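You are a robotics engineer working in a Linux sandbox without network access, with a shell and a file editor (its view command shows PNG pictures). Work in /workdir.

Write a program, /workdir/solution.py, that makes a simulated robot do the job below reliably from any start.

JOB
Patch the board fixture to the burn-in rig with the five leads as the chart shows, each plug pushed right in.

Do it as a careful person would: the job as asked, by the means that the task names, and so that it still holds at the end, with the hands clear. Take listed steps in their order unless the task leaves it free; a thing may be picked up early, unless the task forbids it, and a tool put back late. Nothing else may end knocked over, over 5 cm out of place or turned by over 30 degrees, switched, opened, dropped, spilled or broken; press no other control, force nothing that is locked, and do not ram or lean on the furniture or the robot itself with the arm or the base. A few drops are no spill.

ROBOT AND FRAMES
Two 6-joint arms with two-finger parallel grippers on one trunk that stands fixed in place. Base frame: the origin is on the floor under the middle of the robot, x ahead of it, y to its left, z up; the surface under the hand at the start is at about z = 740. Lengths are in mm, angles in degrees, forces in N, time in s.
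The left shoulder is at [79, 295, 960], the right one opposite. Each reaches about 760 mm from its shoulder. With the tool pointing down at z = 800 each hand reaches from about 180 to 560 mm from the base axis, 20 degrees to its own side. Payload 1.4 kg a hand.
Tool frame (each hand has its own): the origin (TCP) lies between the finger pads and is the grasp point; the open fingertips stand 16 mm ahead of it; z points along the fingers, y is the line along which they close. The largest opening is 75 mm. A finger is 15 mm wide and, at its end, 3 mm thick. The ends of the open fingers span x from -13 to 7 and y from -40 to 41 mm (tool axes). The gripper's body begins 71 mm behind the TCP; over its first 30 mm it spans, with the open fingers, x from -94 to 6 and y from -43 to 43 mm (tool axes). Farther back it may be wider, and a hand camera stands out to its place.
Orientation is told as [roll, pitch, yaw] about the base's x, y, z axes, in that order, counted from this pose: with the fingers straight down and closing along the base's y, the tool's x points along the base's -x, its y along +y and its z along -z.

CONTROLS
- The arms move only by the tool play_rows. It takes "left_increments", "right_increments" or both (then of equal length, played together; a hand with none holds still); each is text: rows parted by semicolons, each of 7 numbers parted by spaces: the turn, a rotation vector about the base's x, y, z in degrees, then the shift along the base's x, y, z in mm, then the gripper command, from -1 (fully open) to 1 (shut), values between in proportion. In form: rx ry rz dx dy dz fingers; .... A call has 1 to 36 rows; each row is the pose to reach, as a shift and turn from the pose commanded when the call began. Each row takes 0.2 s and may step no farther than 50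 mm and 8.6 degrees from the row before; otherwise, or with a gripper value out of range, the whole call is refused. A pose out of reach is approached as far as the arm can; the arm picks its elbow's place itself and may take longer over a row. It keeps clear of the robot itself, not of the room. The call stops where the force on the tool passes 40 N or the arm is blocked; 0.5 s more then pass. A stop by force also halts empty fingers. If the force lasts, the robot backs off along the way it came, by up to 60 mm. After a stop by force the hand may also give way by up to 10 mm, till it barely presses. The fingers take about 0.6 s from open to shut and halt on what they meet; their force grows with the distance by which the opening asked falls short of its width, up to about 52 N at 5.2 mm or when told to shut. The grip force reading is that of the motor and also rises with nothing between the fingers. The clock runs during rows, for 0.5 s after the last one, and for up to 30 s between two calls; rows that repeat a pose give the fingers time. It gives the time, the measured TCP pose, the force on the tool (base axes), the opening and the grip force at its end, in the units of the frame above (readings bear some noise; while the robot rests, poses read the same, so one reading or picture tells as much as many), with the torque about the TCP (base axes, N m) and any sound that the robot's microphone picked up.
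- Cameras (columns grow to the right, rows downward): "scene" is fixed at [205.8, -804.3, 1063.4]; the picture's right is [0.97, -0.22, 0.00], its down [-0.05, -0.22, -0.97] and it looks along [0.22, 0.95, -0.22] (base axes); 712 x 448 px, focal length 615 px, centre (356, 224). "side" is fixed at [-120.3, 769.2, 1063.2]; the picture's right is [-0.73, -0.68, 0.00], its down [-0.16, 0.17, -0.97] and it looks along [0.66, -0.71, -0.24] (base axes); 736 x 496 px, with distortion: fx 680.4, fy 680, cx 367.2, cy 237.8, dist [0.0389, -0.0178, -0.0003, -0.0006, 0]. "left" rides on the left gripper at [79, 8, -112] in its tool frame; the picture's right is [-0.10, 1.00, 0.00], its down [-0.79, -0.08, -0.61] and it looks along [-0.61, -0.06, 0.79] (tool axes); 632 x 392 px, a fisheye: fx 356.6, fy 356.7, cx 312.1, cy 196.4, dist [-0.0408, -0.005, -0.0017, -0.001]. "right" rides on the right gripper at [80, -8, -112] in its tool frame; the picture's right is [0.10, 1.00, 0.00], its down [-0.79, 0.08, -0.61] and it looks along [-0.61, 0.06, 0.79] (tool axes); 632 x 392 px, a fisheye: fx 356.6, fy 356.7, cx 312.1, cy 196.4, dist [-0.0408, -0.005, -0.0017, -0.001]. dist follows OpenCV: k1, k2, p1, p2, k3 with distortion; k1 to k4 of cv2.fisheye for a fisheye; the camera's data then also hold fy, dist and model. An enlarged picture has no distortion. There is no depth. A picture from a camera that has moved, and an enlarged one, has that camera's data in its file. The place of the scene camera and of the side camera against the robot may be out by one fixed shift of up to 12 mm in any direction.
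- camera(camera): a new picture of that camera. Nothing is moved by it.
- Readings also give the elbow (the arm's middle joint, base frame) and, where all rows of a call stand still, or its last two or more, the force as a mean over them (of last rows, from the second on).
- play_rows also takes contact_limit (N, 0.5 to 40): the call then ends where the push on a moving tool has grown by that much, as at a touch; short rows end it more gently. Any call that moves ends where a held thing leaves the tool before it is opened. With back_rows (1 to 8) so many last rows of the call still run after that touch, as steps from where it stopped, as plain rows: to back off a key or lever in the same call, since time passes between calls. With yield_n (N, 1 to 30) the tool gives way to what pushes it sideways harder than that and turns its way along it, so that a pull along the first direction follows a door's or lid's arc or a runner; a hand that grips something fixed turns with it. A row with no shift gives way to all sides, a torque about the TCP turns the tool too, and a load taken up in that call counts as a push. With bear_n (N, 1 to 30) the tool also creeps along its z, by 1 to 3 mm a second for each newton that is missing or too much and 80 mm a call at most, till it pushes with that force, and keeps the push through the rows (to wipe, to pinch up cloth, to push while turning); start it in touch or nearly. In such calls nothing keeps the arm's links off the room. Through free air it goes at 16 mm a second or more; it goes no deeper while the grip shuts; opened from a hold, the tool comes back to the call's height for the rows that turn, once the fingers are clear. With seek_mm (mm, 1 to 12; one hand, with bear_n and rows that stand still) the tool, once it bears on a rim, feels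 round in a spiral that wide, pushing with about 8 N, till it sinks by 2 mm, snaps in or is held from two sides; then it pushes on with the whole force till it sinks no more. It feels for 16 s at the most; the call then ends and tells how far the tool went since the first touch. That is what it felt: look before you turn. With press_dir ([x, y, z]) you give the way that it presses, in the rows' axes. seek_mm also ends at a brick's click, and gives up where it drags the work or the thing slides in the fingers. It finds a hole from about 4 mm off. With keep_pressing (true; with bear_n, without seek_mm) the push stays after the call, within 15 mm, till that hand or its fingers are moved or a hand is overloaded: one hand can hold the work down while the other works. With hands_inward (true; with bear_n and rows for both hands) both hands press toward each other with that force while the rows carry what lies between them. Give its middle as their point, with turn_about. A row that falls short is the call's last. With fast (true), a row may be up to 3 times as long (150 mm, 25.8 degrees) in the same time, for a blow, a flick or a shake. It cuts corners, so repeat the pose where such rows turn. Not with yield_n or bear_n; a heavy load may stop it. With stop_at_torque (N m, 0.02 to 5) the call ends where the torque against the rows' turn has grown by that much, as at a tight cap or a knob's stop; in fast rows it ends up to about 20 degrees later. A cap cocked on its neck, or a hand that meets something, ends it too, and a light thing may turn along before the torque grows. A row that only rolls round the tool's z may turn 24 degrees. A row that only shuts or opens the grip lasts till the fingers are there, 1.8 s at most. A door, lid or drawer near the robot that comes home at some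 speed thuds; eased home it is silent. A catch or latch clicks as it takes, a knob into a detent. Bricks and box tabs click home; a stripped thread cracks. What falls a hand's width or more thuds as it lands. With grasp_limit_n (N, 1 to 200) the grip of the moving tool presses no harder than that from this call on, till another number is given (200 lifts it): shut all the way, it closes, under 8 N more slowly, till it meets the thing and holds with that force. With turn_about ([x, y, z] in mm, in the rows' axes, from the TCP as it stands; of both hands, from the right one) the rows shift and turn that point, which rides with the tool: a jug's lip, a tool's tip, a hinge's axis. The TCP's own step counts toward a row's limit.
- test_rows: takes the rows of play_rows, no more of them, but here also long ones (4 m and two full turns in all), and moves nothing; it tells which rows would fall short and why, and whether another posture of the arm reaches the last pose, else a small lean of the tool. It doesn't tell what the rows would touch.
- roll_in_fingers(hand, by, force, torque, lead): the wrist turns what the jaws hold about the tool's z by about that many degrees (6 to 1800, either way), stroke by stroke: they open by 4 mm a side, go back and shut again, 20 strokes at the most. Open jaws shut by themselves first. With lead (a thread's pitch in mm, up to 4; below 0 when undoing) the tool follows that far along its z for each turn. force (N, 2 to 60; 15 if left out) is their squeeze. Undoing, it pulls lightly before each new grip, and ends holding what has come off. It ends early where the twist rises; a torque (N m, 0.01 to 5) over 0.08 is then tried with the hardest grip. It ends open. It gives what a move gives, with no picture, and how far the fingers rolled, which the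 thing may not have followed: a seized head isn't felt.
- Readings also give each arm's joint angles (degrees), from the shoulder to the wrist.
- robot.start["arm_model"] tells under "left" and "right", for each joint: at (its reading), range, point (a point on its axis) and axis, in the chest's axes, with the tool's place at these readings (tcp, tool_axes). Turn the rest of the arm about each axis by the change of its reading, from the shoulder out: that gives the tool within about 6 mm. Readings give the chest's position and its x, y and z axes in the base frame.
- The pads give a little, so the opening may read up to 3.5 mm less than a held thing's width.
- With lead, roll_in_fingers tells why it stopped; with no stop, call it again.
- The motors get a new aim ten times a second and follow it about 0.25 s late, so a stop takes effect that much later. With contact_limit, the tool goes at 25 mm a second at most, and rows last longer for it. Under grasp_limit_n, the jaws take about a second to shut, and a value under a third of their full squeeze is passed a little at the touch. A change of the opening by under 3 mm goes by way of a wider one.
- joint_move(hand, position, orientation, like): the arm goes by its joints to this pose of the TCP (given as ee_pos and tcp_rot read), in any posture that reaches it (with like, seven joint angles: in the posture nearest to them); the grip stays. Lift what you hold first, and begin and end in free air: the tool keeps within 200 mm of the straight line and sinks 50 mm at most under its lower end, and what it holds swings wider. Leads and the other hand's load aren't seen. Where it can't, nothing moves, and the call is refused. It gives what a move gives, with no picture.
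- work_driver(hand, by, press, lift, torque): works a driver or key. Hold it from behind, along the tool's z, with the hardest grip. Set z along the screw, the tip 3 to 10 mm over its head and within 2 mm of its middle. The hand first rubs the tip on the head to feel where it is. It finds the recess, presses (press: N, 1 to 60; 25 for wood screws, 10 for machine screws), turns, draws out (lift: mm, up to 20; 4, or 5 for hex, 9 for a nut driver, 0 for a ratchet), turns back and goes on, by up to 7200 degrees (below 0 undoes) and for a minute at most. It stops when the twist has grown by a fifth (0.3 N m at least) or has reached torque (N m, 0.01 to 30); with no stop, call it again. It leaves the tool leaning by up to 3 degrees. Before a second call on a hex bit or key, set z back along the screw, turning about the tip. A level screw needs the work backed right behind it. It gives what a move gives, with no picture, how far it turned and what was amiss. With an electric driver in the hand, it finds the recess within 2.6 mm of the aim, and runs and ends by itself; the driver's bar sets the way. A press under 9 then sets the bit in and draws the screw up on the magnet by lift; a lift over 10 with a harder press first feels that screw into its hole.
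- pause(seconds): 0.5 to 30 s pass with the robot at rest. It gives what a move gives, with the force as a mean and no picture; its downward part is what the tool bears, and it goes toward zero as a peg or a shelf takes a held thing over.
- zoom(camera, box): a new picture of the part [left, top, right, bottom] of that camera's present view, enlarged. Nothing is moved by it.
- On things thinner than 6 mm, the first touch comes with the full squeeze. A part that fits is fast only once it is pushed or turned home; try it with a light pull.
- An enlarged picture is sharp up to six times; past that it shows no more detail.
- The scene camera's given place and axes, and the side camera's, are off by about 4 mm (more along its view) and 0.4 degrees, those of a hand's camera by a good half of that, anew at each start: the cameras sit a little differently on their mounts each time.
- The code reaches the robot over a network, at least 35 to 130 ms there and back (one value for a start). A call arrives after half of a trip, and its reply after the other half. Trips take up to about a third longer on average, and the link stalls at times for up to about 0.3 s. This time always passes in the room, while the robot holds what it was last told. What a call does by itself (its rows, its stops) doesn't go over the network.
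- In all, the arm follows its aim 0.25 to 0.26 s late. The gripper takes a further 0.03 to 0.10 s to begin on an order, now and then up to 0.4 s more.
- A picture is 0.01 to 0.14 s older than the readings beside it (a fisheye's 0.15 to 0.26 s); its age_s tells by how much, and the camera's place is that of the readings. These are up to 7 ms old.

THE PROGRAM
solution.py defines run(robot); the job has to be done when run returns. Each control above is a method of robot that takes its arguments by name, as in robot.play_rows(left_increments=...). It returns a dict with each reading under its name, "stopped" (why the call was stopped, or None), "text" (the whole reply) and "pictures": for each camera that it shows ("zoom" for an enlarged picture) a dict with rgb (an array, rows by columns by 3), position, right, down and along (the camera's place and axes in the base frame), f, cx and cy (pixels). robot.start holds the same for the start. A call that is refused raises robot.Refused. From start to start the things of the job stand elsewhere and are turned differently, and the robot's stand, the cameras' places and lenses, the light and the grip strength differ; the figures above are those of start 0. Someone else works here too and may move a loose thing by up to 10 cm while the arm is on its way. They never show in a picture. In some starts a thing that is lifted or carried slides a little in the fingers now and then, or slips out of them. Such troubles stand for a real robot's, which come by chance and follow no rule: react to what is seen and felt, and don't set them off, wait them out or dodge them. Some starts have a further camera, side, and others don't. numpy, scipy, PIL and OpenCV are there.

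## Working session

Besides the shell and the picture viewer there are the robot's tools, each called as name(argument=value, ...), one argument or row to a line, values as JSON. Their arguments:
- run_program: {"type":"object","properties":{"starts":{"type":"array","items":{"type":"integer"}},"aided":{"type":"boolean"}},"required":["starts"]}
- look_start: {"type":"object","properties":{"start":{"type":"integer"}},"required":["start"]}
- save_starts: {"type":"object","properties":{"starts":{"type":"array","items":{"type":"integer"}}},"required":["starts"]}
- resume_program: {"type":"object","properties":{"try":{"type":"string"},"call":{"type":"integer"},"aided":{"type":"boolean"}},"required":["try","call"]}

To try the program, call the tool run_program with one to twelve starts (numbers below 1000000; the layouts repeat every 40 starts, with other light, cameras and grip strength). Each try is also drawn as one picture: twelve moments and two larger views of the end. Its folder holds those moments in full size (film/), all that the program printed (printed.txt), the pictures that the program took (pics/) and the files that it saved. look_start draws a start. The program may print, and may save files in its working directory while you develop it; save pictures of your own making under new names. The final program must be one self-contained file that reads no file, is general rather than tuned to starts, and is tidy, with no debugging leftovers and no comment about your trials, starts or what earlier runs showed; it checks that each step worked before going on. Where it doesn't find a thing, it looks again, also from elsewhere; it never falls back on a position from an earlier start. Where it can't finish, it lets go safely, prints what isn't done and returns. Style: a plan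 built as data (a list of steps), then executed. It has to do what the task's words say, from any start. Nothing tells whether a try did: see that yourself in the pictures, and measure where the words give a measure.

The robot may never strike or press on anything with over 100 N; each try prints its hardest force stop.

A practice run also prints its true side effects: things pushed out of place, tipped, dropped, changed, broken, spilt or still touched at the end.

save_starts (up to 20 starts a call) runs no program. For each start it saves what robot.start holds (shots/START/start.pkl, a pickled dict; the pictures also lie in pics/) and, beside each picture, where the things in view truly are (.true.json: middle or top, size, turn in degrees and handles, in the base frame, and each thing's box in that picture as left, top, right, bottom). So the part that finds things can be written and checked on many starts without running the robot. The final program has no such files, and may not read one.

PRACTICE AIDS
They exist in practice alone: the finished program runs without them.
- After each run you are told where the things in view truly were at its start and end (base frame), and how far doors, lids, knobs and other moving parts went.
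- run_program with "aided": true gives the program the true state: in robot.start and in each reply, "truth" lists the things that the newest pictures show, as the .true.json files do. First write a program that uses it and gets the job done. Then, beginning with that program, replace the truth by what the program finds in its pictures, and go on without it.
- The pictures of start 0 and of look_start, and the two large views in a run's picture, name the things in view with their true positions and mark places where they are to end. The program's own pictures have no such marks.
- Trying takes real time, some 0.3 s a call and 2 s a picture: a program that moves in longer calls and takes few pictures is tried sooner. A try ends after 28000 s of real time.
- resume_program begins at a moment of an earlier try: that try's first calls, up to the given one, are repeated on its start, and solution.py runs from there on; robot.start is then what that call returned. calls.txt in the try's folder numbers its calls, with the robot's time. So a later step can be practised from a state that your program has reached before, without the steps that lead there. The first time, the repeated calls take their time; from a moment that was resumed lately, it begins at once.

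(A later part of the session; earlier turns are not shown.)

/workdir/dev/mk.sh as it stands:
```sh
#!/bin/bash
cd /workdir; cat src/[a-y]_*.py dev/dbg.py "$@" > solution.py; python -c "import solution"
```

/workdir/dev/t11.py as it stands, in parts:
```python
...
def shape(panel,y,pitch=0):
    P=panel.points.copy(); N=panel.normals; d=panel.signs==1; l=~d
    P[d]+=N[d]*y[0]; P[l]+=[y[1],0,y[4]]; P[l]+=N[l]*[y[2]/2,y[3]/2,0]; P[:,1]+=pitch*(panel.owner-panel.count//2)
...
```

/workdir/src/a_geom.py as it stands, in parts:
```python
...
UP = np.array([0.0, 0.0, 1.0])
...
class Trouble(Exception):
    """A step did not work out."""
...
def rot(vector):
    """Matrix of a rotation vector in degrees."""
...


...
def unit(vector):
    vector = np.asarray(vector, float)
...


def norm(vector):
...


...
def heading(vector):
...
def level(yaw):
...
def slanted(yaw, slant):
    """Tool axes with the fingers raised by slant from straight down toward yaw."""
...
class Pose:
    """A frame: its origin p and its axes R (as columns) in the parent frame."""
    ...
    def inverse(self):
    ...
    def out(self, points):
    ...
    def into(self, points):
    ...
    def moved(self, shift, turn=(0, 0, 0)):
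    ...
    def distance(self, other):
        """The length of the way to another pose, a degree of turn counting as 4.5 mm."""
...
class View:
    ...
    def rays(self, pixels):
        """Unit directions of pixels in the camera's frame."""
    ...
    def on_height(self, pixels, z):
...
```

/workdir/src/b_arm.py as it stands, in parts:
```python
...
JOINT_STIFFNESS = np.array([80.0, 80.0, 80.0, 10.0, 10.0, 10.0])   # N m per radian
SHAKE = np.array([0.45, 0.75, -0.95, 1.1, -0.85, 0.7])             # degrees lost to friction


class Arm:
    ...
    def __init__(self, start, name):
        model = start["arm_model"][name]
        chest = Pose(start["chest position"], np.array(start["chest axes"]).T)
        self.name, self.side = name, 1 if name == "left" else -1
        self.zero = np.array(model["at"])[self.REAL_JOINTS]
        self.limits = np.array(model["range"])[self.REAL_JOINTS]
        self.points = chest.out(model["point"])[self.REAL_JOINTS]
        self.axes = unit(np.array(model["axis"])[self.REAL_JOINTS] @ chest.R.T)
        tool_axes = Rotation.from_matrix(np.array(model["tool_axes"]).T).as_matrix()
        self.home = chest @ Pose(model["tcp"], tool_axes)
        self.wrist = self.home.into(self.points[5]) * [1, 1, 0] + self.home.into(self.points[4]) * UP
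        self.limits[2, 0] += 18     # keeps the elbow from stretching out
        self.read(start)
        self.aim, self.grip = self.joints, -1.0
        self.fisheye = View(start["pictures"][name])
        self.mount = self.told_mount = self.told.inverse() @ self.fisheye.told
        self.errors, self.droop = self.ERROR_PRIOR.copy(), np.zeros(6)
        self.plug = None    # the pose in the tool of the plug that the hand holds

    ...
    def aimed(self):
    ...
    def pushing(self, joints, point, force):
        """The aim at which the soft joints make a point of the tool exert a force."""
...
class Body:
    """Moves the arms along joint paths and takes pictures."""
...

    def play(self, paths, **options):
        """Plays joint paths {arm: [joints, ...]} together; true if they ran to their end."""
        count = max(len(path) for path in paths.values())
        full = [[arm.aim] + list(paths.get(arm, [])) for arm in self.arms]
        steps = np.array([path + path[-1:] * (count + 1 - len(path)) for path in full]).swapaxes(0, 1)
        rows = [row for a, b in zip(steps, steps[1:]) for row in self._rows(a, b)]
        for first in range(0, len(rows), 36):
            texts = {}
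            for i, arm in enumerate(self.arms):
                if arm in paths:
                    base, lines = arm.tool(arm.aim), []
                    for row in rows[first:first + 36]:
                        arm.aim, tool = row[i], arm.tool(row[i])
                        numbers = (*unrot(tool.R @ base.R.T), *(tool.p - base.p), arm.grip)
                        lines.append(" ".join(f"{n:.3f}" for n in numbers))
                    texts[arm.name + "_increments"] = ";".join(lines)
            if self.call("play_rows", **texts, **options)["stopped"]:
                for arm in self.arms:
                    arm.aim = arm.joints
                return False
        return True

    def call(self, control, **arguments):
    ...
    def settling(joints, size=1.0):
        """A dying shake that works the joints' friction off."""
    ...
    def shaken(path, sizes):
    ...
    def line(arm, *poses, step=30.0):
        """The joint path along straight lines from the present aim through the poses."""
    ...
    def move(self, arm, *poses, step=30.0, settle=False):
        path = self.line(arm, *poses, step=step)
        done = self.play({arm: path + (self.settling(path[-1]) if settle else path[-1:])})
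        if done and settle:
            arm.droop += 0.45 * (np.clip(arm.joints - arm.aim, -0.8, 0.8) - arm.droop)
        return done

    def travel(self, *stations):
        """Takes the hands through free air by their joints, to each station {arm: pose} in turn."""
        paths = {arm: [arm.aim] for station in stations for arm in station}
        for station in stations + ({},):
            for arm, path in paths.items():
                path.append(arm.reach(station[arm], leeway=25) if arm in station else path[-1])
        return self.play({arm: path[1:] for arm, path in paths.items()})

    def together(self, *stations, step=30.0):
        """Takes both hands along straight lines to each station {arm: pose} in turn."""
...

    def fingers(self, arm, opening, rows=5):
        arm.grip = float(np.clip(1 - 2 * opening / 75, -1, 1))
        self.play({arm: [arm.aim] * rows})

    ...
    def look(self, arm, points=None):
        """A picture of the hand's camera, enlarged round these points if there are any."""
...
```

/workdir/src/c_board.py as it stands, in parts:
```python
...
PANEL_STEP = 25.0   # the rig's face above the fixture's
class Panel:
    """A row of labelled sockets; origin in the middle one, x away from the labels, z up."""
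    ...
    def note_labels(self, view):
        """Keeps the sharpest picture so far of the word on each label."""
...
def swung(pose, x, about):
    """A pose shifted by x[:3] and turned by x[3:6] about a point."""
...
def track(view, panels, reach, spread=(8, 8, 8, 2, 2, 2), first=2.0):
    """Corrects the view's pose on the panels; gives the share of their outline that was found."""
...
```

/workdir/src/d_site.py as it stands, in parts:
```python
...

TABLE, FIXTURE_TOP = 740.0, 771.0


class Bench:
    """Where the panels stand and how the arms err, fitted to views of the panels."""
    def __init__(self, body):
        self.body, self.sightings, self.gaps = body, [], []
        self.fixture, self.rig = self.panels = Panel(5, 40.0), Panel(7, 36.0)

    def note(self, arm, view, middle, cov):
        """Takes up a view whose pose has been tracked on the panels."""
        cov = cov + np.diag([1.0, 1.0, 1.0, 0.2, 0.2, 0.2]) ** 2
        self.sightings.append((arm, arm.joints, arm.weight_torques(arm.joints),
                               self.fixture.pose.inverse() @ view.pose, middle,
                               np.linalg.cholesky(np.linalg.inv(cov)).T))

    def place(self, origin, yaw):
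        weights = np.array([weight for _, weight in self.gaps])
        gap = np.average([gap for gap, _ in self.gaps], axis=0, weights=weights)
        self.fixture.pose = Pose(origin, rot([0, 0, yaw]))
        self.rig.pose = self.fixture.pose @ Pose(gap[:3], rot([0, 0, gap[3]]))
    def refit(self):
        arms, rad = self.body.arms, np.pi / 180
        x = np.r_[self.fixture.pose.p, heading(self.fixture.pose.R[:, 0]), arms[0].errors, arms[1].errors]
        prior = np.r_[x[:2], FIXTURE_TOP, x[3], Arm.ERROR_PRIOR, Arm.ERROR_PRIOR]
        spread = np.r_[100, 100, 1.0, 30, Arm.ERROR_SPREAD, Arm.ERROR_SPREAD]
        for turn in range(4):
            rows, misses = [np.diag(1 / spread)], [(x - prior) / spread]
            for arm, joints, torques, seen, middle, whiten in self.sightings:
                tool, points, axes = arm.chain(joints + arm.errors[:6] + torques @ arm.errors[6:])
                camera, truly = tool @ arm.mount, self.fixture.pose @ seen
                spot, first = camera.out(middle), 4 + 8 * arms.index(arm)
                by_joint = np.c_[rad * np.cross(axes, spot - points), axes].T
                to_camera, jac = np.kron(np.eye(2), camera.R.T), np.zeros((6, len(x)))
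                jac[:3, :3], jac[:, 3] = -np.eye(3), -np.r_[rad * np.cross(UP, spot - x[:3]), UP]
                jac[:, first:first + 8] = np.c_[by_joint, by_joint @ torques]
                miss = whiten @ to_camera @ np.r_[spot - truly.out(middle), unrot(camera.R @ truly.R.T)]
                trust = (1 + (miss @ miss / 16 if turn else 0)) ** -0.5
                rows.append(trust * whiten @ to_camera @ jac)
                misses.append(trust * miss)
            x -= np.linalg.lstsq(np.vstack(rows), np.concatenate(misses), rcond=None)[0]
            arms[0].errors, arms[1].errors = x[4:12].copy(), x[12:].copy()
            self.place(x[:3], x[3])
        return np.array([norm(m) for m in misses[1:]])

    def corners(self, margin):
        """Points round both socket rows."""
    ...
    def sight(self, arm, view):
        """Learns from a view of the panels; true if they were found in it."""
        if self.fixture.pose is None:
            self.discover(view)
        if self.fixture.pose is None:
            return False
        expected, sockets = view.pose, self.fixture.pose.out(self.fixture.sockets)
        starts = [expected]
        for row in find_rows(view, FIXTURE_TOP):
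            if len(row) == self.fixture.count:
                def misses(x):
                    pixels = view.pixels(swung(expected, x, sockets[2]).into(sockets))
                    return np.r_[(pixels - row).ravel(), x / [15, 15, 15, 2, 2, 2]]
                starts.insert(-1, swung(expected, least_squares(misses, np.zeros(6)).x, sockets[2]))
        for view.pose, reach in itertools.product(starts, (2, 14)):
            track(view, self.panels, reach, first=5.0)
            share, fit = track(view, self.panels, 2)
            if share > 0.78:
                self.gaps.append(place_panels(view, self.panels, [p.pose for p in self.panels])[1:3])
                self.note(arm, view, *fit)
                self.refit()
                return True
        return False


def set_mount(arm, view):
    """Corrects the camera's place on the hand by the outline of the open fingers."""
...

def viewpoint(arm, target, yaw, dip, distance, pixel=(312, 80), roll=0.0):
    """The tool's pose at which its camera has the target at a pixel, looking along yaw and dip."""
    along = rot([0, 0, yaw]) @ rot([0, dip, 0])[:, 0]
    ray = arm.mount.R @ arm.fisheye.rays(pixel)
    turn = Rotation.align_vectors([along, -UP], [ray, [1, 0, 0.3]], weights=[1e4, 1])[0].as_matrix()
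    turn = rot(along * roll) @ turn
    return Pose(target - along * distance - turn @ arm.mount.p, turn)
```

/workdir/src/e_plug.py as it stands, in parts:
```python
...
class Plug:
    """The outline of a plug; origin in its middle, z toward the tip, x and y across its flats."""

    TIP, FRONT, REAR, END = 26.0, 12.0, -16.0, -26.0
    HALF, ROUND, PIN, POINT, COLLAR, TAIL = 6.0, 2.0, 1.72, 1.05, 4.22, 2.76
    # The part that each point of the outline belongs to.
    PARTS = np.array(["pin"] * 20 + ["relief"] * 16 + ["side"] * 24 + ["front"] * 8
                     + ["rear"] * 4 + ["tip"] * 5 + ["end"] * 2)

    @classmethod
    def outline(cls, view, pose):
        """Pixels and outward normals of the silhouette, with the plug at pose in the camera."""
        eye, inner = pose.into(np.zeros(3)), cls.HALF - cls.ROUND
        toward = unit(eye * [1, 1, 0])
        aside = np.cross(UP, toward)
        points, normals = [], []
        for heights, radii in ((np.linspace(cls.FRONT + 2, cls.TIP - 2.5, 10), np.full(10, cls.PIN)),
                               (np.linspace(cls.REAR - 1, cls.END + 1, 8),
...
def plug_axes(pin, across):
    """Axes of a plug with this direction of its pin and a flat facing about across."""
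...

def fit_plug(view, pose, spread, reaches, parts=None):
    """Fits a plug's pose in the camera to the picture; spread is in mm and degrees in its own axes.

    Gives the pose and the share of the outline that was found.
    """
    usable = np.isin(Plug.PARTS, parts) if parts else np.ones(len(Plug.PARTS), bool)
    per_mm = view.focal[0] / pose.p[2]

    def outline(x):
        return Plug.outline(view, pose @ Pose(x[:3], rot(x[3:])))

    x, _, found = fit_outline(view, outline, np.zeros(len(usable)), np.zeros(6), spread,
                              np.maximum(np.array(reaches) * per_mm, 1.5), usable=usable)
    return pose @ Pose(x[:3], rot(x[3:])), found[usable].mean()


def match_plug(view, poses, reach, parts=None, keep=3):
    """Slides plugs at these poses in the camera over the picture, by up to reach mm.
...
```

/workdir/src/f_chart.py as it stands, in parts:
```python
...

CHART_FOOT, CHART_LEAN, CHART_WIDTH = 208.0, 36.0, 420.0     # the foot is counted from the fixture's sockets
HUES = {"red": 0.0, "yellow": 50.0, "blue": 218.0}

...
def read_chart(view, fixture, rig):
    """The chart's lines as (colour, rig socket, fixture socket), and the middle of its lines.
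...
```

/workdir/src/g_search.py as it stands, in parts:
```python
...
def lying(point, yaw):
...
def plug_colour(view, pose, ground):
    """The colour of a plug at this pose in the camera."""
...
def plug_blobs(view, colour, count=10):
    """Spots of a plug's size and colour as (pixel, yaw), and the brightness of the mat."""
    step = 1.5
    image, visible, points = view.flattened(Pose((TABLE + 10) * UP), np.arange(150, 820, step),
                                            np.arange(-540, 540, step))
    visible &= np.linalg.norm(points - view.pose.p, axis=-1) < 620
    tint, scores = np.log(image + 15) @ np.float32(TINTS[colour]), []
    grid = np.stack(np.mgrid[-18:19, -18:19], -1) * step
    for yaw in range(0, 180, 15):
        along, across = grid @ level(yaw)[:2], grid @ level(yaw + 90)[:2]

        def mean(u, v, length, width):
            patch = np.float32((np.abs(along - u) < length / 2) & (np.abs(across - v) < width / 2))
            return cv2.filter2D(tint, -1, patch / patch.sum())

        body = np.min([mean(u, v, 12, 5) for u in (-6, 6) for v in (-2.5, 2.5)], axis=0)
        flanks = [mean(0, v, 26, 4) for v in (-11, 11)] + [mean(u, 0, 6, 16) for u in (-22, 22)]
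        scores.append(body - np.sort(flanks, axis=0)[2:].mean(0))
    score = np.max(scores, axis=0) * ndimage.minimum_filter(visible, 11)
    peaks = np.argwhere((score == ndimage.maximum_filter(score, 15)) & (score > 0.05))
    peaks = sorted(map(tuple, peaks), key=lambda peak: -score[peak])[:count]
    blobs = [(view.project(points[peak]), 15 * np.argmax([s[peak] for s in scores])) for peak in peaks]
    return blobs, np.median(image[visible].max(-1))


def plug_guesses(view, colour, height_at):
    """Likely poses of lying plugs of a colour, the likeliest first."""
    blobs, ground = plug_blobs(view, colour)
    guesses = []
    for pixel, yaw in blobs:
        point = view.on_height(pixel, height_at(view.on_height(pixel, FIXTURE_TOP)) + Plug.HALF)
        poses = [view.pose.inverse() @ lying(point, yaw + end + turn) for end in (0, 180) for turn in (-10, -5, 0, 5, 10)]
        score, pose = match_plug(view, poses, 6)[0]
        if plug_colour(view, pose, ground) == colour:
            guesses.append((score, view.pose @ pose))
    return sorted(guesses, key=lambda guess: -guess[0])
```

View /workdir/pics/m.png

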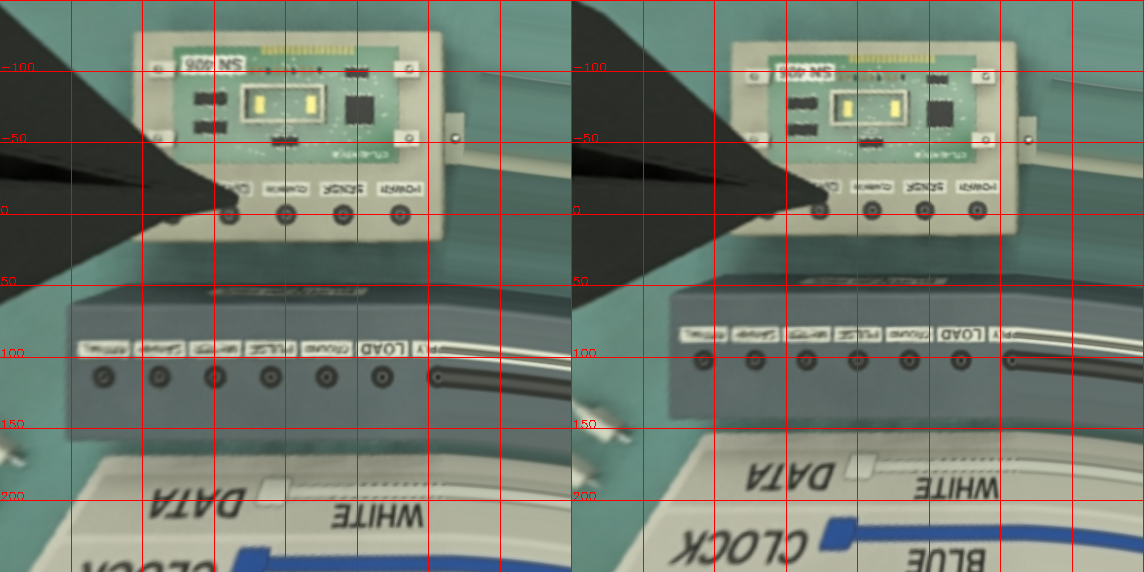

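```bash
cd /workdir; python - <<'E'
s=open('src/b_arm.py').read()
s=s.replace('''    def play(self, paths, **options):
        """Plays joint paths {arm: [joints, ...]} together; true if they ran to their end."""''','''    def play(self, paths):
        """Plays joint paths {arm: [joints, ...]} together."""''')
s=s.replace('''            if self.call("play_rows", **texts, **options)["stopped"]:
                for arm in self.arms:
                    arm.aim = arm.joints
                return False
        return True
''','''            stopped = self.call("play_rows", **texts)["stopped"]
            for arm in self.arms:
                if stopped:
                    arm.aim = arm.joints
                if arm.plug and arm.width < NARROWEST_HOLD:
                    arm.plug, stopped = None, f"the {arm.name} hand lost its plug"
            if stopped:
                raise Trouble(stopped)
''')
s=s.replace('''        done = self.play({arm: path + (self.settling(path[-1]) if settle else path[-1:])})
        if done and settle:
            arm.droop += 0.45 * (np.clip(arm.joints - arm.aim, -0.8, 0.8) - arm.droop)
        return done
''','''        self.play({arm: path + (self.settling(path[-1]) if settle else path[-1:])})
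        if settle:
            arm.droop += 0.45 * (np.clip(arm.joints - arm.aim, -0.8, 0.8) - arm.droop)

    def creep(self, arm, pose):
        """Goes a short way slowly, shaking the friction off all along."""
        path = self.line(arm, pose, step=3)
        self.play({arm: self.shaken(path, 0.9) + self.settling(path[-1], 0.85)[8:]})
''')
s=s.replace("return self.play({arm: path[1:]","self.play({arm: path[1:]")
s=s.replace('''        arm.grip = float(np.clip(1 - 2 * opening / 75, -1, 1))
        self.play({arm: [arm.aim] * rows})''','''        arm.opening, arm.plug = opening, None
        self.play({arm: [arm.aim] * 5})''').replace("def fingers(self, arm, opening, rows=5):","def fingers(self, arm, opening):")
s=s.replace("self.aim, self.grip = self.joints, -1.0","self.aim, self.opening = self.joints, WIDE_OPEN")
s=s.replace("*(tool.p - base.p), arm.grip)","*(tool.p - base.p), 1 - 2 * arm.opening / WIDE_OPEN)")
s=s.replace("# degrees lost to friction\n","# degrees lost to friction\nWIDE_OPEN, NARROWEST_HOLD = 75.0, 9.3\n")
open('src/b_arm.py','w').write(s)

s=open('src/d_site.py').read()
s=s.replace('''        self.fixture, self.rig = self.panels = Panel(5, 40.0), Panel(7, 36.0)
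''','''        self.fixture, self.rig = self.panels = Panel(5, 40.0), Panel(7, 36.0)
        self.chart_middle = None

    def height(self, points, margin=0.0):
        """The height of what stands within a margin of these points."""
        u, v, _ = np.moveaxis(self.fixture.pose.into(points), -1, 0)
        tops = np.full(np.shape(u), TABLE)
        for near, far, half, top in ((-130, 20, 110, FIXTURE_TOP), (55, 145, 133, FIXTURE_TOP + PANEL_STEP)):
            tops[(u > near - margin) & (u < far + margin) & (np.abs(v) < half + margin)] = top
        beside = np.abs(v - self.fixture.pose.into(self.chart_middle)[1])
        board = TABLE + (u + 2 * margin - CHART_FOOT) / np.tan(np.radians(CHART_LEAN))
        return np.where(beside < CHART_WIDTH / 2 + margin, np.maximum(tops, board), tops)
''')
s=s.replace("TABLE, FIXTURE_TOP = 740.0, 771.0\n","TABLE, FIXTURE_TOP = 740.0, 771.0\nCHART_FOOT, CHART_LEAN, CHART_WIDTH = 208.0, 36.0, 420.0     # the foot is counted from the fixture's sockets\n")
s=s.replace('''                self.note(arm, view, *fit)
                self.refit()
''','''                for panel in self.panels:
                    panel.note_labels(view)
                self.note(arm, view, *fit)
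                self.refit()
''')
s=s.replace('''def viewpoint(arm, target, yaw, dip, distance, pixel=(312, 80), roll=0.0):
    """The tool's pose at which its camera has the target at a pixel, looking along yaw and dip."""
    along = rot([0, 0, yaw]) @ rot([0, dip, 0])[:, 0]
    ray = arm.mount.R @ arm.fisheye.rays(pixel)
''','''def viewpoint(arm, target, yaw, dip, distance, aside, above, roll):
    """The tool's pose at which its camera, looking along yaw and dip, has the target so many
    pixels off the middle; aside and roll are mirrored for the right hand."""
    along = rot([0, 0, yaw]) @ rot([0, dip, 0])[:, 0]
    ray = arm.mount.R @ arm.fisheye.rays(arm.fisheye.centre + [arm.side * aside, -above])
''').replace("turn = rot(along * roll) @ turn","turn = rot(along * roll * arm.side) @ turn")
s=s.replace("        return np.array([norm(m) for m in misses[1:]])\n","")
open('src/d_site.py','w').write(s)
s=open('src/f_chart.py').read()
s=s.replace("CHART_FOOT, CHART_LEAN, CHART_WIDTH = 208.0, 36.0, 420.0     # the foot is counted from the fixture's sockets\n","")
open('src/f_chart.py','w').write(s)
s=open('src/g_search.py').read()
s=s.replace("step = 1.5","step = 2.0").replace("np.mgrid[-18:19, -18:19]","np.mgrid[-14:15, -14:15]").replace("minimum_filter(visible, 11)","minimum_filter(visible, 7)").replace("maximum_filter(score, 15)","maximum_filter(score, 11)")
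s=s.replace("def plug_guesses(view, colour, height_at):","def plug_guesses(view, colour, bench):").replace("point = view.on_height(pixel, height_at(view.on_height(pixel, FIXTURE_TOP)) + Plug.HALF)","top = min(bench.height(view.on_height(pixel, FIXTURE_TOP + Plug.HALF)), FIXTURE_TOP + PANEL_STEP)\n        point = view.on_height(pixel, top + Plug.HALF)")
s=s.replace("if plug_colour(view, pose, ground) == colour:","if score > 0.36 and plug_colour(view, pose, ground) == colour:").replace("return sorted(guesses, key=lambda guess: -guess[0])","return [pose for _, pose in sorted(guesses, key=lambda guess: -guess[0])]")
open('src/g_search.py','w').write(s)
s=open('src/e_plug.py').read()
s=s.rstrip()+'''


def best_fit(view, poses, reach, spread, parts=None):
    """The best of the matches after fitting: its pose in the camera, the share found and its score."""
    return max(((*fit_plug(view, pose, spread, parts), score) for score, pose in match_plug(view, poses, reach, parts)),
               key=lambda fit: fit[1] + fit[2])


'''
s=s.replace("def fit_plug(view, pose, spread, reaches, parts=None):","def fit_plug(view, pose, spread, parts=None):").replace("np.maximum(np.array(reaches) * per_mm, 1.5)","np.maximum(np.array([1.5, 1.0, 0.7, 0.5, 0.3]) * per_mm, 1.5)")
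s=s.replace('''["end"] * 2)
''','''["end"] * 2)
    ENDS = ["pin", "relief", "front", "rear", "tip", "end"]     # what the fingers leave in sight
''')
open('src/e_plug.py','w').write(s)
E
cat > src/h_insert.py <<'E'
# ---------------------------------------------------------------- holding and plugging in

SLANT = 55.0    # between the fingers and a plug that is held for plugging in


def held_pose(angle):
    """The place in the tool for a plug whose pin makes this angle with the fingers."""
    return Pose([-0.5, 0, 10 + 0.13 * abs(90 - abs(angle))], rot([0, angle, 0]))


def held_angle(arm):
    return float(np.degrees(np.arctan2(arm.plug.R[0, 2], arm.plug.R[2, 2])))


def holds_well(arm):
    """Whether the hand holds a plug so that it can push it right in."""
    if not arm.plug:
        return False
    corner = arm.plug.into([6, 0, 16])
    return abs(held_angle(arm) - SLANT) < 14 and -6 < corner[2] < Plug.FRONT - 1 and abs(corner[0]) < 14


def grasp(plug, across, angle=SLANT):
    """The tool's pose for taking a plug with the fingers closing along across."""
    return Pose(plug.p, plug_axes(plug.R[:, 2], across)) @ held_pose(angle).inverse()


def upright(plug, tip, yaw):
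    """The tool's pose at which a plug held thus points straight down with its tip here."""
    axes = slanted(yaw, SLANT)
    axes = rot(np.degrees(np.cross(axes @ plug.R[:, 2], -UP))) @ axes
    return Pose(tip - axes @ plug.out(Plug.TIP * UP), axes)


def find_in_hand(arm, view, guess, reach, turns=(0,)):
    """The pose in the tool of the plug between the fingers, and the share of it that was found."""
    middle, pin = guess.p * [1, 0, 1], guess.R[:, 2] * [1, 0, 1]
    twist = max(0.0, np.degrees(np.arcsin(min(1, (arm.width + 1.05) / 16.97))) - 45)
    eye, axes = unit(middle - arm.mount.p), plug_axes(pin, np.array([0, 1.0, 0]))
    poses = [arm.mount.inverse() @ Pose(middle + depth * eye, rot([0, turn, 0]) @ axes @ rot([0, 0, roll]))
             for depth in (-4, 0, 4) for turn in turns for roll in (twist, -twist)]
    pose, share, _ = best_fit(view, poses, reach, (3, 3, 3, 2, 0.7, 2), Plug.ENDS)
    return arm.mount @ pose, share


class Insertion:
    """Guides a held plug into a socket by the hand's camera.

    The camera tells the tip's distance only roughly, so the tip is set down short of the hole
    and drawn lightly along the line of sight till it drops in.
    """

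    STEPS, IN_HOLE, NEARLY_HOME = 17, -2.1, -12.3
    # Where each sweep ends, ahead of the socket and beside it, and the force on the tip.
    SWEEPS = ((8, 0, 1), (-5, 0, 1.3), (10, 0.9, 1), (-7, -0.9, 1.3), (12, 0, 1.6), (-9, 1.7, 1.3),
              (12, -1.7, 1.3), (-11, 0, 1.6), (14, 0, 2))

    def __init__(self, body, arm, panel, index, yaw):
        self.body, self.arm, self.panel, self.socket = body, arm, panel, panel.socket(index)
        self.axes, self.slack = rot([0, 0, yaw]), None
        self.goal = upright(arm.plug, self.socket, yaw)

    def follow_plug(self, view, parts):
        """Keeps up with the plug's place in the fingers."""
        arm = self.arm
        pose, share = fit_plug(view, arm.mount.inverse() @ arm.plug, (1, 1, 1, 1, 0.3, 2), parts)
        arm.plug = arm.mount @ pose
        if share < 0.6 and parts == Plug.ENDS:
            other, better = find_in_hand(arm, view, arm.plug, 12, (-16, -8, 0, 8, 16))
            if better > max(share + 0.15, 0.55):
                arm.plug = other
                if not holds_well(arm):
                    raise Trouble("the plug has slid in the fingers")

    def measure(self, parts=Plug.ENDS):
        """Where the tip is from the socket's mouth: ahead, beside and above. Renews the goal."""
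        arm, beside = self.arm, 45 * self.axes[:, 1]
        view = self.body.look(arm, [(arm.pose @ arm.plug).out(-36 * UP), self.socket - 8 * UP,
                                    self.socket + beside, self.socket - beside])
        told = view.pose
        for reach in (3, 10):
            view.pose = told @ (self.slack or Pose())
            if track(view, [self.panel], reach, (4, 4, 4, 0.5, 0.5, 0.5))[0] > 0.5:
                self.slack = told.inverse() @ view.pose
                break
        if not self.slack:
            raise Trouble("the socket is not in sight")
        self.follow_plug(view, parts)
        plug = told @ self.slack @ arm.mount.inverse() @ arm.plug
        miss = plug.out(Plug.TIP * UP) - self.socket
        self.goal = swung(arm.pose, np.r_[-miss, np.degrees(np.cross(plug.R[:, 2], -UP))],
                          (arm.pose @ arm.plug).out(Plug.TIP * UP))
        return miss @ self.axes

    def stroke(self, start, end, forces):
        """Takes the tip from one place to another while it presses down with these forces."""
        arm, path = self.arm, []
        for place, force in zip(np.linspace(start, end, len(forces)), forces):
            joints = arm.reach(self.goal.moved(self.axes @ place), arm.aim)
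            path.append(arm.pushing(joints, arm.plug.out(Plug.TIP * UP), -force * UP))
        self.body.play({arm: self.body.shaken(path, 0.9) + path[-1:] * 2})

    def push_home(self, tip):
        """Pushes ever harder till the plug snaps in; false if the pin proves not to be in the hole."""
        self.body.heard = ""
        for force in (6, 8, 10, 12, 15, 18):
            self.stroke(tip, [*tip[:2], -16], [force] * 10)
            if "snap" in self.body.heard:
                self.stroke([*tip[:2], -16], [*tip[:2], -16], [max(force, 10)] * 3)
                return True
            tip = self.measure(["relief", "front", "rear", "end"])
            if tip[2] > 2 * self.IN_HOLE:
                return False
        return tip[2] < self.NEARLY_HOME

    def run(self):
        self.body.move(self.arm, self.goal.moved(45 * UP), self.goal.moved(16 * UP), settle=True)
        self.measure()
        place = np.array([-1.0, 0, -2])
        self.stroke(place + 13 * UP, place, np.clip(np.linspace(-2, 1, self.STEPS), 0, 1))
        tip = self.measure()
        for ahead, beside, force in self.SWEEPS:
            if tip[2] < self.IN_HOLE:
                if self.push_home(tip):
                    return
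                break
            start, place = place, np.array([ahead, np.clip(place[1] + 0.7 * (beside - tip[1]), -5, 5), -2])
            self.stroke(start, place, [force + (tip[2] > 1)] * self.STEPS)
            tip = self.measure()
        self.stroke(tip * [1, 1, 0], tip * [1, 1, 0] + 16 * UP, [0] * 8)
        raise Trouble("the plug did not go in")


E
cat > src/i_job.py <<'E'
# ---------------------------------------------------------------- the steps of the job

# Views, for the left hand: yaw, dip, distance, the target's pixels aside and above, and roll.
PANEL_VIEWS = ((0, 58, 390, 140, 55, -70), (10, 56, 310, -120, 45, 55), (30, 48, 400, 0, 100, 0),
               (0, 58, 310, 120, 45, -65), (5, 50, 330, 0, 95, 0), (-25, 50, 320, 0, 95, -20),
               (45, 48, 320, -110, 95, 0), (15, 38, 320, 110, 95, 0))
CHART_VIEWS = ((-15, 30, 500, 140, 75, -30), (-30, 20, 500, -170, 15, 30))
# Places of the left hand from which it searches the table: x, y, z, yaw and slant.
SEARCH_PLACES = ((380, 150, 1000, 90, -20), (400, 250, 1000, 90, -20), (260, 200, 1000, 0, 0),
                 (380, 400, 1000, -90, -20), (400, 100, 990, -90, -10), (520, 400, 970, -90, -20))
GRASP_ANGLES = (SLANT, 75, 90, 105, -90, -70, -110, 115)      # the handiest first
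# Points of the gripper's body, of the wrist and of the camera, in the tool.
HAND_POINTS = np.array([[x, y, -71] for x in (6, -44, -94) for y in (-43, 0, 43)]
                       + [[x, y, -190] for x in (0, -88) for y in (-40, 40)]
                       + [[x, y, z] for x in (65, 92) for y in (-20, 20) for z in (-100, -125)]
                       + [[x, y, -20] for x in (6, -32) for y in (-24, 24)])


class Lead:
    """A line of the chart and how far the work on it has got."""

    def __init__(self, colour, rig_socket, fixture_socket):
        self.colour, self.sockets = colour, {"rig": rig_socket, "fixture": fixture_socket}
        self.seated = set()


class Job:
    """The steps. Each one does what is still missing of it, so any can be repeated after a trouble."""

    def __init__(self, robot):
        self.body = Body(robot)
        self.bench, self.arms = Bench(self.body), self.body.arms
        self.panels = {"rig": self.bench.rig, "fixture": self.bench.fixture}
        self.leads, self.hands = [], {}

    def holders(self):
        return [arm for arm in self.arms if arm.plug]

    def park(self, *arms):
        self.body.travel({arm: Pose([230, arm.side * 370, 1030], slanted(0, 30)) for arm in arms})

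    def visit(self, arm, pose):
        """Takes the hand to a pose for a look, if it is within reach."""
        within = arm.room(pose) > 3
        if within:
            self.body.travel({arm: pose})
        return within

    # ---- getting to know the bench

    def survey(self):
        """Find the sockets"""
        body, bench = self.body, self.bench
        for arm in self.arms:
            arm.opening = WIDE_OPEN
        self.park(*self.arms)
        for arm in self.arms:
            set_mount(arm, body.look(arm))
            arm.opening = 0
        for arm in self.arms * 2:
            for yaw, *view in PANEL_VIEWS * (bench.count(arm) < 5):
                area = bench.corners(10 if bench.count(arm) > 1 else 30) if bench.fixture.pose else None
                middle = np.array([490, 15, FIXTURE_TOP]) if area is None else area.mean(0)
                if self.visit(arm, viewpoint(arm, middle, heading(middle - arm.points[0]) + arm.side * yaw, *view)):
                    bench.sight(arm, body.look(arm, area))
            self.park(arm)
        if min(map(bench.count, self.arms)) < 2:
            raise Trouble("the fixture and the rig were not found")
        self.hands = dict(zip(self.panels, sorted(self.arms, key=lambda a: -a.side * bench.fixture.pose.p[1])))

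    def read(self):
        """Read the chart"""
        fixture = self.bench.fixture.pose
        for shift, arm in itertools.product((0, 80, -80), self.arms):
            middle = fixture.out([CHART_FOOT + 80, shift, 85])
            for yaw, *view in CHART_VIEWS:
                if self.visit(arm, viewpoint(arm, middle, heading(fixture.R[:, 0]) + arm.side * yaw, *view)):
                    reading = read_chart(self.body.look(arm), *self.bench.panels)
                    if reading:
                        lines, self.bench.chart_middle = reading
                        # The hand at the rig works toward itself, so that no plug stands under it.
                        lines.sort(key=lambda line: self.hands["rig"].side * line[1])
                        self.leads = [Lead(*line) for line in lines]
                        return self.park(arm)
            self.park(arm)
        raise Trouble("the chart could not be read")

    # ---- picking a lead up

    def sight_lying(self, arm, plug, reach, turn, depths=(1.0,)):
        """A close look at a lying plug: its pose, or None if none is there."""
        view = self.body.look(arm, plug.out(np.outer([-30 - reach, 30 + reach], UP)))
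        poses = [view.pose.inverse() @ plug.moved(0, angle * UP) for angle in range(-turn, turn + 1, 3)]
        poses = [Pose(pose.p * depth, pose.R) for pose in poses for depth in depths]
        pose, share, score = best_fit(view, poses, reach, (5, 5, 5, 1, 3, 1))
        pose = view.pose @ pose
        return lying(pose.p, heading(pose.R[:, 2])) if share > 0.45 and score > 0.5 else None

    def plugs_in_sight(self, arm, colour):
        plugs = []
        for guess in plug_guesses(self.body.look(arm), colour, self.bench)[:4]:
            if len(plugs) < 2:
                for pose in (guess, guess.moved(0, 180 * UP)):
                    plug = self.sight_lying(arm, pose, 12, 9)
                    if plug:
                        plugs.append(plug)
                        break
        return plugs

    def search(self, colour):
        """Yields the plugs of a colour that are seen from one place after another."""
        for places, arm in itertools.product((SEARCH_PLACES[:2], SEARCH_PLACES[2:]), self.arms):
            for x, y, z, yaw, slant in places:
                self.body.travel({arm: Pose([x, arm.side * y, z], slanted(arm.side * yaw, slant))})
                yield arm, self.plugs_in_sight(arm, colour)
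            self.park(arm)

    def choose_grasp(self, plugs, arms):
        """The handiest way to take one of the plugs, as (arm, plug, angle); None if there is none."""
        options = []
        for arm, plug, (rank, angle) in itertools.product(arms, plugs, enumerate(GRASP_ANGLES)):
            tool = self.lying_grasp(plug, angle)
            room = min(arm.room(pose) for pose in (tool, self.over(tool, angle, 45)))
            points = tool.out(HAND_POINTS) + (max(plug.p[2], self.bench.height(plug.p) + Plug.HALF) - plug.p[2]) * UP
            if room > 4 and (points[:, 2] - self.bench.height(points, 12)).min() > 8:
                options.append((rank - min(room, 25) / 30 - arm.side * plug.p[1] / 2000, len(options), arm, plug, angle))
        return min(options)[2:] if options else None

    @staticmethod
    def lying_grasp(plug, angle):
        return grasp(plug, np.sign(angle) * np.cross(plug.R[:, 2], UP), angle)

    @staticmethod
    def over(tool, angle, height):
        """A pose above a grasp from which the fingers don't hide the plug."""
        back = min(0.9 * height, 65) if 0 < angle < 80 and height > 20 else 0
        return tool.moved(height * UP - back * unit(tool.R[:, 0] * [1, 1, 0]))

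    def pick(self, colour):
        body = self.body
        for looker, plugs in self.search(colour):
            choice = self.choose_grasp(plugs, self.arms)
            if choice:
                break
        else:
            raise Trouble(f"no {colour} plug was found within reach")
        arm, plug, angle = choice
        if arm is not looker:
            self.park(looker)
        arm.opening = 30
        for _ in range(3):
            tool = self.over(self.lying_grasp(plug, angle), angle, 130)
            body.travel({arm: tool.moved((max(tool.p[2], 940) - tool.p[2]) * UP)}, {arm: tool})
            choice, before = self.choose_grasp(self.plugs_in_sight(arm, colour), [arm]), (plug, angle)
            if not choice:
                raise Trouble(f"the {colour} plug is no longer there")
            _, plug, angle = choice
            if angle == before[1] and plug.distance(before[0]) < 100:
                break
        for height, reach, turn in ((45, 16, 9), (17, 6, 6)):
            body.move(arm, self.over(self.lying_grasp(plug, angle), angle, height), settle=True)
            plug = self.sight_lying(arm, plug, reach, turn)
            if not plug:
                raise Trouble(f"the {colour} plug is no longer there")
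        tool = self.lying_grasp(plug, angle)
        body.creep(arm, tool)
        self.close_on(arm, arm.pose.inverse() @ plug)
        body.move(arm, tool.moved(40 * UP), step=15)
        body.travel({arm: tool.moved(130 * UP)})

    def close_on(self, arm, plug):
        """Grips the plug that lies at about this pose in the tool, and sees how it is held."""
        self.body.fingers(arm, 0)
        if not NARROWEST_HOLD < arm.width < 17:
            self.body.fingers(arm, 30)
            raise Trouble("the fingers missed the plug")
        view = self.body.look(arm, (arm.pose @ plug).out(np.outer([-38, 38], UP)))
        found, share = find_in_hand(arm, view, plug, 6)
        arm.plug = found if share > 0.4 else plug

    def take_standing(self, arm, plug, yaw, looks):
        """Closes in on an upright plug from the side, with a look before each move, and grips it."""
        for back, above, reach in looks:
            tool = grasp(plug, level(yaw + 90))
            self.body.move(arm, tool.moved(above * UP - back * level(yaw)), step=15, settle=True)
            plug = self.sight_standing(arm, plug, reach)
        self.close_on(arm, arm.pose.inverse() @ plug)

    def sight_standing(self, arm, plug, reach):
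        view = self.body.look(arm, plug.out(np.outer([-32 - reach, 32 + reach], UP)))
        guess, wide = view.pose.inverse() @ plug, reach > 20
        poses = [Pose(guess.p * depth, rot(unit(guess.p) * tilt) @ guess.R @ rot([0, 0, roll]))
                 for depth in 1 + np.linspace(-0.7, 0.7, 9 if wide else 3) * reach / norm(guess.p)
                 for tilt in (range(-12, 13, 4) if wide else (-3, 0, 3)) for roll in (0, 22, 45, 67)]
        pose, share, score = best_fit(view, poses, reach, (5, 5, 5, 1, 1, 10))
        if share < 0.4 or score < 0.45:
            raise Trouble("the plug is not where it should be")
        pose, ahead = view.pose @ pose, unit((plug.p - view.pose.p) * [1, 1, 0])
        return Pose(pose.p, plug_axes(pose.R[:, 2] - (pose.R[:, 2] @ ahead) * ahead, pose.R[:, 1]))

    def fetch(self, lead):
        """Pick up the {} lead"""
        if self.holders() or len(lead.seated) == 2:
            return
        if not lead.seated:
            return self.pick(lead.colour)
        end, = lead.seated
        arm = self.regrip(lead, end)
        joints = arm.reach(arm.pose.moved(8 * UP), arm.joints)
        self.body.play({arm: [arm.pushing(joints, arm.plug.p, force * UP) for force in range(0, 16)]})
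        lead.seated.clear()
        self.body.move(arm, arm.pose.moved(80 * UP))

    def regrip(self, lead, end):
        """Takes hold of a plug that stands in its socket."""
        arm, yaw = self.hands[end], self.approach_yaw(lead, end)
        plug = Pose(self.panels[end].socket(lead.sockets[end]) + Plug.FRONT * UP, plug_axes(-UP, level(yaw + 90)))
        arm.opening = 26
        self.body.travel({arm: grasp(plug, level(yaw + 90)).moved(150 * UP - 70 * level(yaw))})
        self.take_standing(arm, plug, yaw, ((50, 35, 10), (25, 12, 6), (0, 0, 4)))
        return arm

    # ---- getting both plugs into the hands

    @staticmethod
    def hanging_pose(arm):
        """The tool's pose for letting the lead hang in front of the other hand."""
        axes = slanted(-115 * arm.side, -20)
        axes = rot(-65 * arm.side * axes @ held_pose(SLANT).R[:, 2]) @ axes
        bow = axes @ (held_pose(SLANT).R[:, 2] - arm.plug.R[:, 2]) * 55
        return Pose([350 - bow[0] / 2, arm.side * 110, 1200 - bow[2] / 2], axes)

    @staticmethod
    def hanging_end(tool, plug):
        """Where the free plug comes to hang."""
        return (tool @ plug).out(-60 * UP) + [15, 0, -320]

    def carrying(self, middle=0.0):
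        return {arm: upright(held_pose(SLANT), np.array([370, middle + arm.side * 85, 1000]), -30 * arm.side)
                for arm in self.arms}

    def share(self, lead):
        """Take the plugs of the {} lead in both hands"""
        body = self.body
        for _ in range(4):
            if lead.seated or all(map(holds_well, self.arms)):
                return
            top = max(self.holders(), key=holds_well)
            low, hang = body.other(top), self.hanging_pose(top)
            yaw, end = 55 * top.side, self.hanging_end(hang, top.plug)
            ready = Pose(end - 125 * level(yaw) + 60 * UP, slanted(yaw, SLANT))
            if low.plug:
                body.together(self.carrying(), {top: hang, low: ready.moved(90 * level(yaw) + 25 * UP)})
                body.fingers(low, 50)
                body.move(low, ready)
            else:
                body.travel({top: Pose([400, top.side * 300, 1020], slanted(0, 10))},
                            {top: hang.moved([30, top.side * 150, 0]),
                             low: Pose([250, low.side * 60, 960], ready.R)}, {top: hang})
            low.opening = 30
            body.move(low, ready)
            body.call("pause", seconds=2)
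            plug = Pose(self.hanging_end(top.pose, top.plug), plug_axes(-UP, level(yaw + 90)))
            self.take_standing(low, self.sight_standing(low, plug, 55), yaw, ((55, 25, 16), (25, 8, 6), (0, 0, 4)))
        raise Trouble("the plugs could not be taken properly")

    # ---- plugging in

    def approach_yaw(self, lead, end):
        """The heading of the hand at a socket: from its own side, as its reach allows."""
        arm, socket = self.hands[end], self.panels[end].socket(lead.sockets[end])
        yaws = [heading(self.bench.fixture.pose.R[:, 0]) - arm.side * turn
                for turn in ((45, 38, 30) if end == "rig" else (20, 28, 36, 45))]
        return max(yaws, key=lambda yaw: min(15, *(arm.room(upright(held_pose(SLANT), socket + z * UP, yaw))
                                                   for z in (-18, 60))))

    def connect_rig(self, lead):
        """Plug the {} lead into the rig"""
        if "rig" in lead.seated:
            return
        arm, other, fixture = self.hands["rig"], self.hands["fixture"], self.bench.fixture.pose
        socket = self.bench.rig.socket(lead.sockets["rig"])
        waiting = fixture.out([-45, fixture.into(socket)[1] + other.side * 60, 0])
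        self.body.together(self.carrying((socket[1] + waiting[1]) / 6), *(
            {arm: upright(arm.plug, socket + height * UP, self.approach_yaw(lead, "rig")),
             other: upright(other.plug, waiting + height * UP, self.approach_yaw(lead, "fixture"))}
            for height in (165, 48)))
        self.seat(lead, "rig")

    def connect_fixture(self, lead):
        """Plug the {} lead into the fixture"""
        if "fixture" not in lead.seated:
            arm, panel = self.hands["fixture"], self.bench.fixture
            before = panel.socket(lead.sockets["fixture"]) + panel.pose.R @ [-45, 0, 50]
            self.body.move(arm, upright(arm.plug, before, self.approach_yaw(lead, "fixture")))
            self.seat(lead, "fixture")

    def seat(self, lead, end):
        arm = self.hands[end]
        Insertion(self.body, arm, self.panels[end], lead.sockets[end], self.approach_yaw(lead, end)).run()
        lead.seated.add(end)
        self.release(arm)

    def release(self, arm):
        self.body.play({arm: [arm.reach(arm.pose, arm.joints)] * 3})
        self.body.fingers(arm, 26)
        self.withdraw(arm)

    def withdraw(self, arm):
        """Backs an empty hand out along its fingers, lifts it and parks it."""
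        tool = arm.aimed
        if tool.p[2] < 900:
            self.body.move(arm, tool.moved(-45 * tool.R[:, 2]), step=12)
            self.body.travel({arm: tool.moved(-105 * tool.R[:, 2] + 60 * UP)})
        self.park(arm)

    def recover(self):
        """Brings about a state from which the steps can go on."""
        for arm in self.arms:
            if not arm.plug:
                self.withdraw(arm)
            elif arm.pose.p[2] < 860:
                self.body.travel({arm: arm.aimed.moved(45 * UP)})


E
cat > src/j_run.py <<'E'
# ---------------------------------------------------------------- the plan

def execute(job, plan, attempts):
    """Runs a list of (step, arguments), again from its top after a trouble; true once it is through."""
    for _ in range(attempts):
        try:
            for step, *arguments in plan:
                step(*arguments)
            return True
        except Trouble as trouble:
            print(step.__doc__.format(*(lead.colour for lead in arguments)) + ":", trouble)
            try:
                job.recover()
            except Trouble as further:
                print("Backing off:", further)
    return False


def run(robot):
    job = Job(robot)
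    if not (execute(job, [(job.survey,)], 2) and execute(job, [(job.read,)], 2)):
        return print("Not done: no lead is patched.")
    for lead in job.leads:
        execute(job, [(step, lead) for step in (job.fetch, job.share, job.connect_rig, job.connect_fixture)], 5)
    print("Not done:", [lead.colour for lead in job.leads if len(lead.seated) < 2])
E
python - <<'E'
s=open('/workdir/src/d_site.py').read()
s=s.replace('''    def height(self, points''','''    def count(self, arm):
        return sum(sighting[0] is arm for sighting in self.sightings)

    def height(self, points''')
open('/workdir/src/d_site.py','w').write(s)
E
cat > dev/dbg.py <<'E'
import pickle,functools,traceback
np.set_printoptions(precision=1,suppress=True,linewidth=200)
LOG=[]; DBG={'tag':None,'truth':None,'n':0}; TXT=[]
def note(*a): TXT.append('%4d '%DBG['n']+' '.join(str(x) for x in a))
_call,_pic=Body.call,Body.picture
def call(s,control,**kw):
    r=_call(s,control,**kw); DBG['n']+=1
    LOG.append(('move',{a.name:a.aim.copy() for a in s.arms},{k:v for k,v in r.items() if k not in('pictures','text')}))
    odd=[(k,r[k]) for k in r if 'reach' in k or 'short' in k or 'heard' in k]
    if r['stopped'] or odd: note('  STOP',r['stopped'],odd)
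    return r
def picture(s,name,box=None):
    r=s.robot.camera(camera=name) if box is None else s.robot.zoom(camera=name,box=box)
    DBG['truth']=r.get('truth'); DBG['n']+=1
    LOG.append(('pic',DBG['n'],name,DBG['tag'],{a.name:dict(q=a.joints.copy(),tool=(a.pose.p,a.pose.R),cam=((a.pose@a.mount).p,(a.pose@a.mount).R),mount=(a.mount.p,a.mount.R),width=a.width,aim=a.aim.copy(),errors=a.errors.copy(),plug=a.plug and (a.plug.p,a.plug.R)) for a in s.arms},r.get('truth')))
    return r['pictures'][name if box is None else 'zoom']
Body.call,Body.picture=call,picture
def desc(H): return H and '%s a%.0f s%.0f r%.0f'%(H.p,np.degrees(np.arctan2(H.R[0,2],H.R[2,2])),np.degrees(H.R[1,2]),(np.degrees(np.arctan2(H.R[1,0],H.R[1,1]))+45)%90-45)
def tnear(p):
    L=[t for t in DBG['truth'] or [] if 'plug' in t['name']]
    if not L: return ''
    t=min(L,key=lambda t:norm(t['centre']-p)); return 'T:%s %s t%s'%(t['name'][:3],np.array(t['centre'])-p,t['tilt'])
def hook(owner,name,after=None,before=None,tag=None):
    f=getattr(owner,name) if owner else globals()[name]
    @functools.wraps(f)
    def g(*a,**k):
        old=DBG['tag']
        if tag: DBG['tag']=tag
        if before: before(*a,**k)
        try: r=f(*a,**k)
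        finally: DBG['tag']=old
        if after: after(r,*a,**k)
        return r
    setattr(owner,name,g) if owner else globals().update({name:g})
hook(None,'best_fit',lambda r,*a,**k:DBG.update(fit='sh%.2f sc%.2f'%r[1:]))
hook(None,'fit_plug',lambda r,*a,**k:DBG.update(ps=r[1]))
hook(None,'track',lambda r,*a,**k:DBG.update(tr=r[0]))
hook(Job,'survey',lambda r,j:note('fix',j.bench.fixture.pose.p,'%.1f'%heading(j.bench.fixture.pose.R[:,0]),[j.bench.count(a) for a in j.arms]),tag='survey')
hook(Job,'read',lambda r,j:note('chart',[(l.colour,*l.sockets.values()) for l in j.leads],j.bench.chart_middle),tag='chart')
hook(Job,'plugs_in_sight',tag='search')
hook(Job,'sight_lying',lambda r,j,a,p,reach,*x:note(' lying',reach,r and r.p,r and round(heading(r.R[:,2])),DBG['fit'],tnear((r or p).p)),tag='lying')
hook(Job,'choose_grasp',lambda r,*a:r and note(' grasp',r[0].name,r[1].p,r[2]))
hook(Job,'sight_standing',lambda r,j,a,p,reach:note(' standing',reach,r.p,r.p-p.p,'tilt',np.degrees(r.R[:2,2]),DBG['fit'],tnear(r.p)),tag='standing')
hook(Job,'close_on',lambda r,j,a,p:note(' held',a.name,a.width,desc(a.plug),'from',desc(p),DBG['fit']),tag='held')
hook(Insertion,'measure',lambda r,s,*a:note('  tip',r,'tr%.2f ps%.2f'%(DBG['tr'],DBG['ps']),desc(s.arm.plug),'F',s.arm.force@s.axes,tnear(s.socket+12*UP)),tag='insert')
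def ckpt(name):
    def before(j,*a):
        note(name.upper(),*[l.colour for l in a if hasattr(l,'colour')])
        rb,j.body.robot=j.body.robot,None; CK[DBG['n']]=pickle.dumps(j); j.body.robot=rb; DBG['job']=j
    return before
CK={}
for n in ('survey','fetch','share','connect_rig','connect_fixture','recover'): hook(Job,n,before=ckpt(n))
_print=print
def print(*a): note('##',*a); _print('[%d]'%DBG['n'],*a)
_run=run
def run(robot):
    try: _run(robot)
    except Exception: note(traceback.format_exc()); raise
    finally:
        j=DBG['job']; open('notes.txt','w').write('\n'.join(TXT)+'\n'); pickle.dump(CK,open('ck.pkl','wb'))
        pickle.dump(({**robot.start,'extra':[p.pose and (p.pose.p,p.pose.R) for p in j.bench.panels]},LOG),open('log.pkl','wb'))
E
dev/mk.sh
```

```text
(no output)
```

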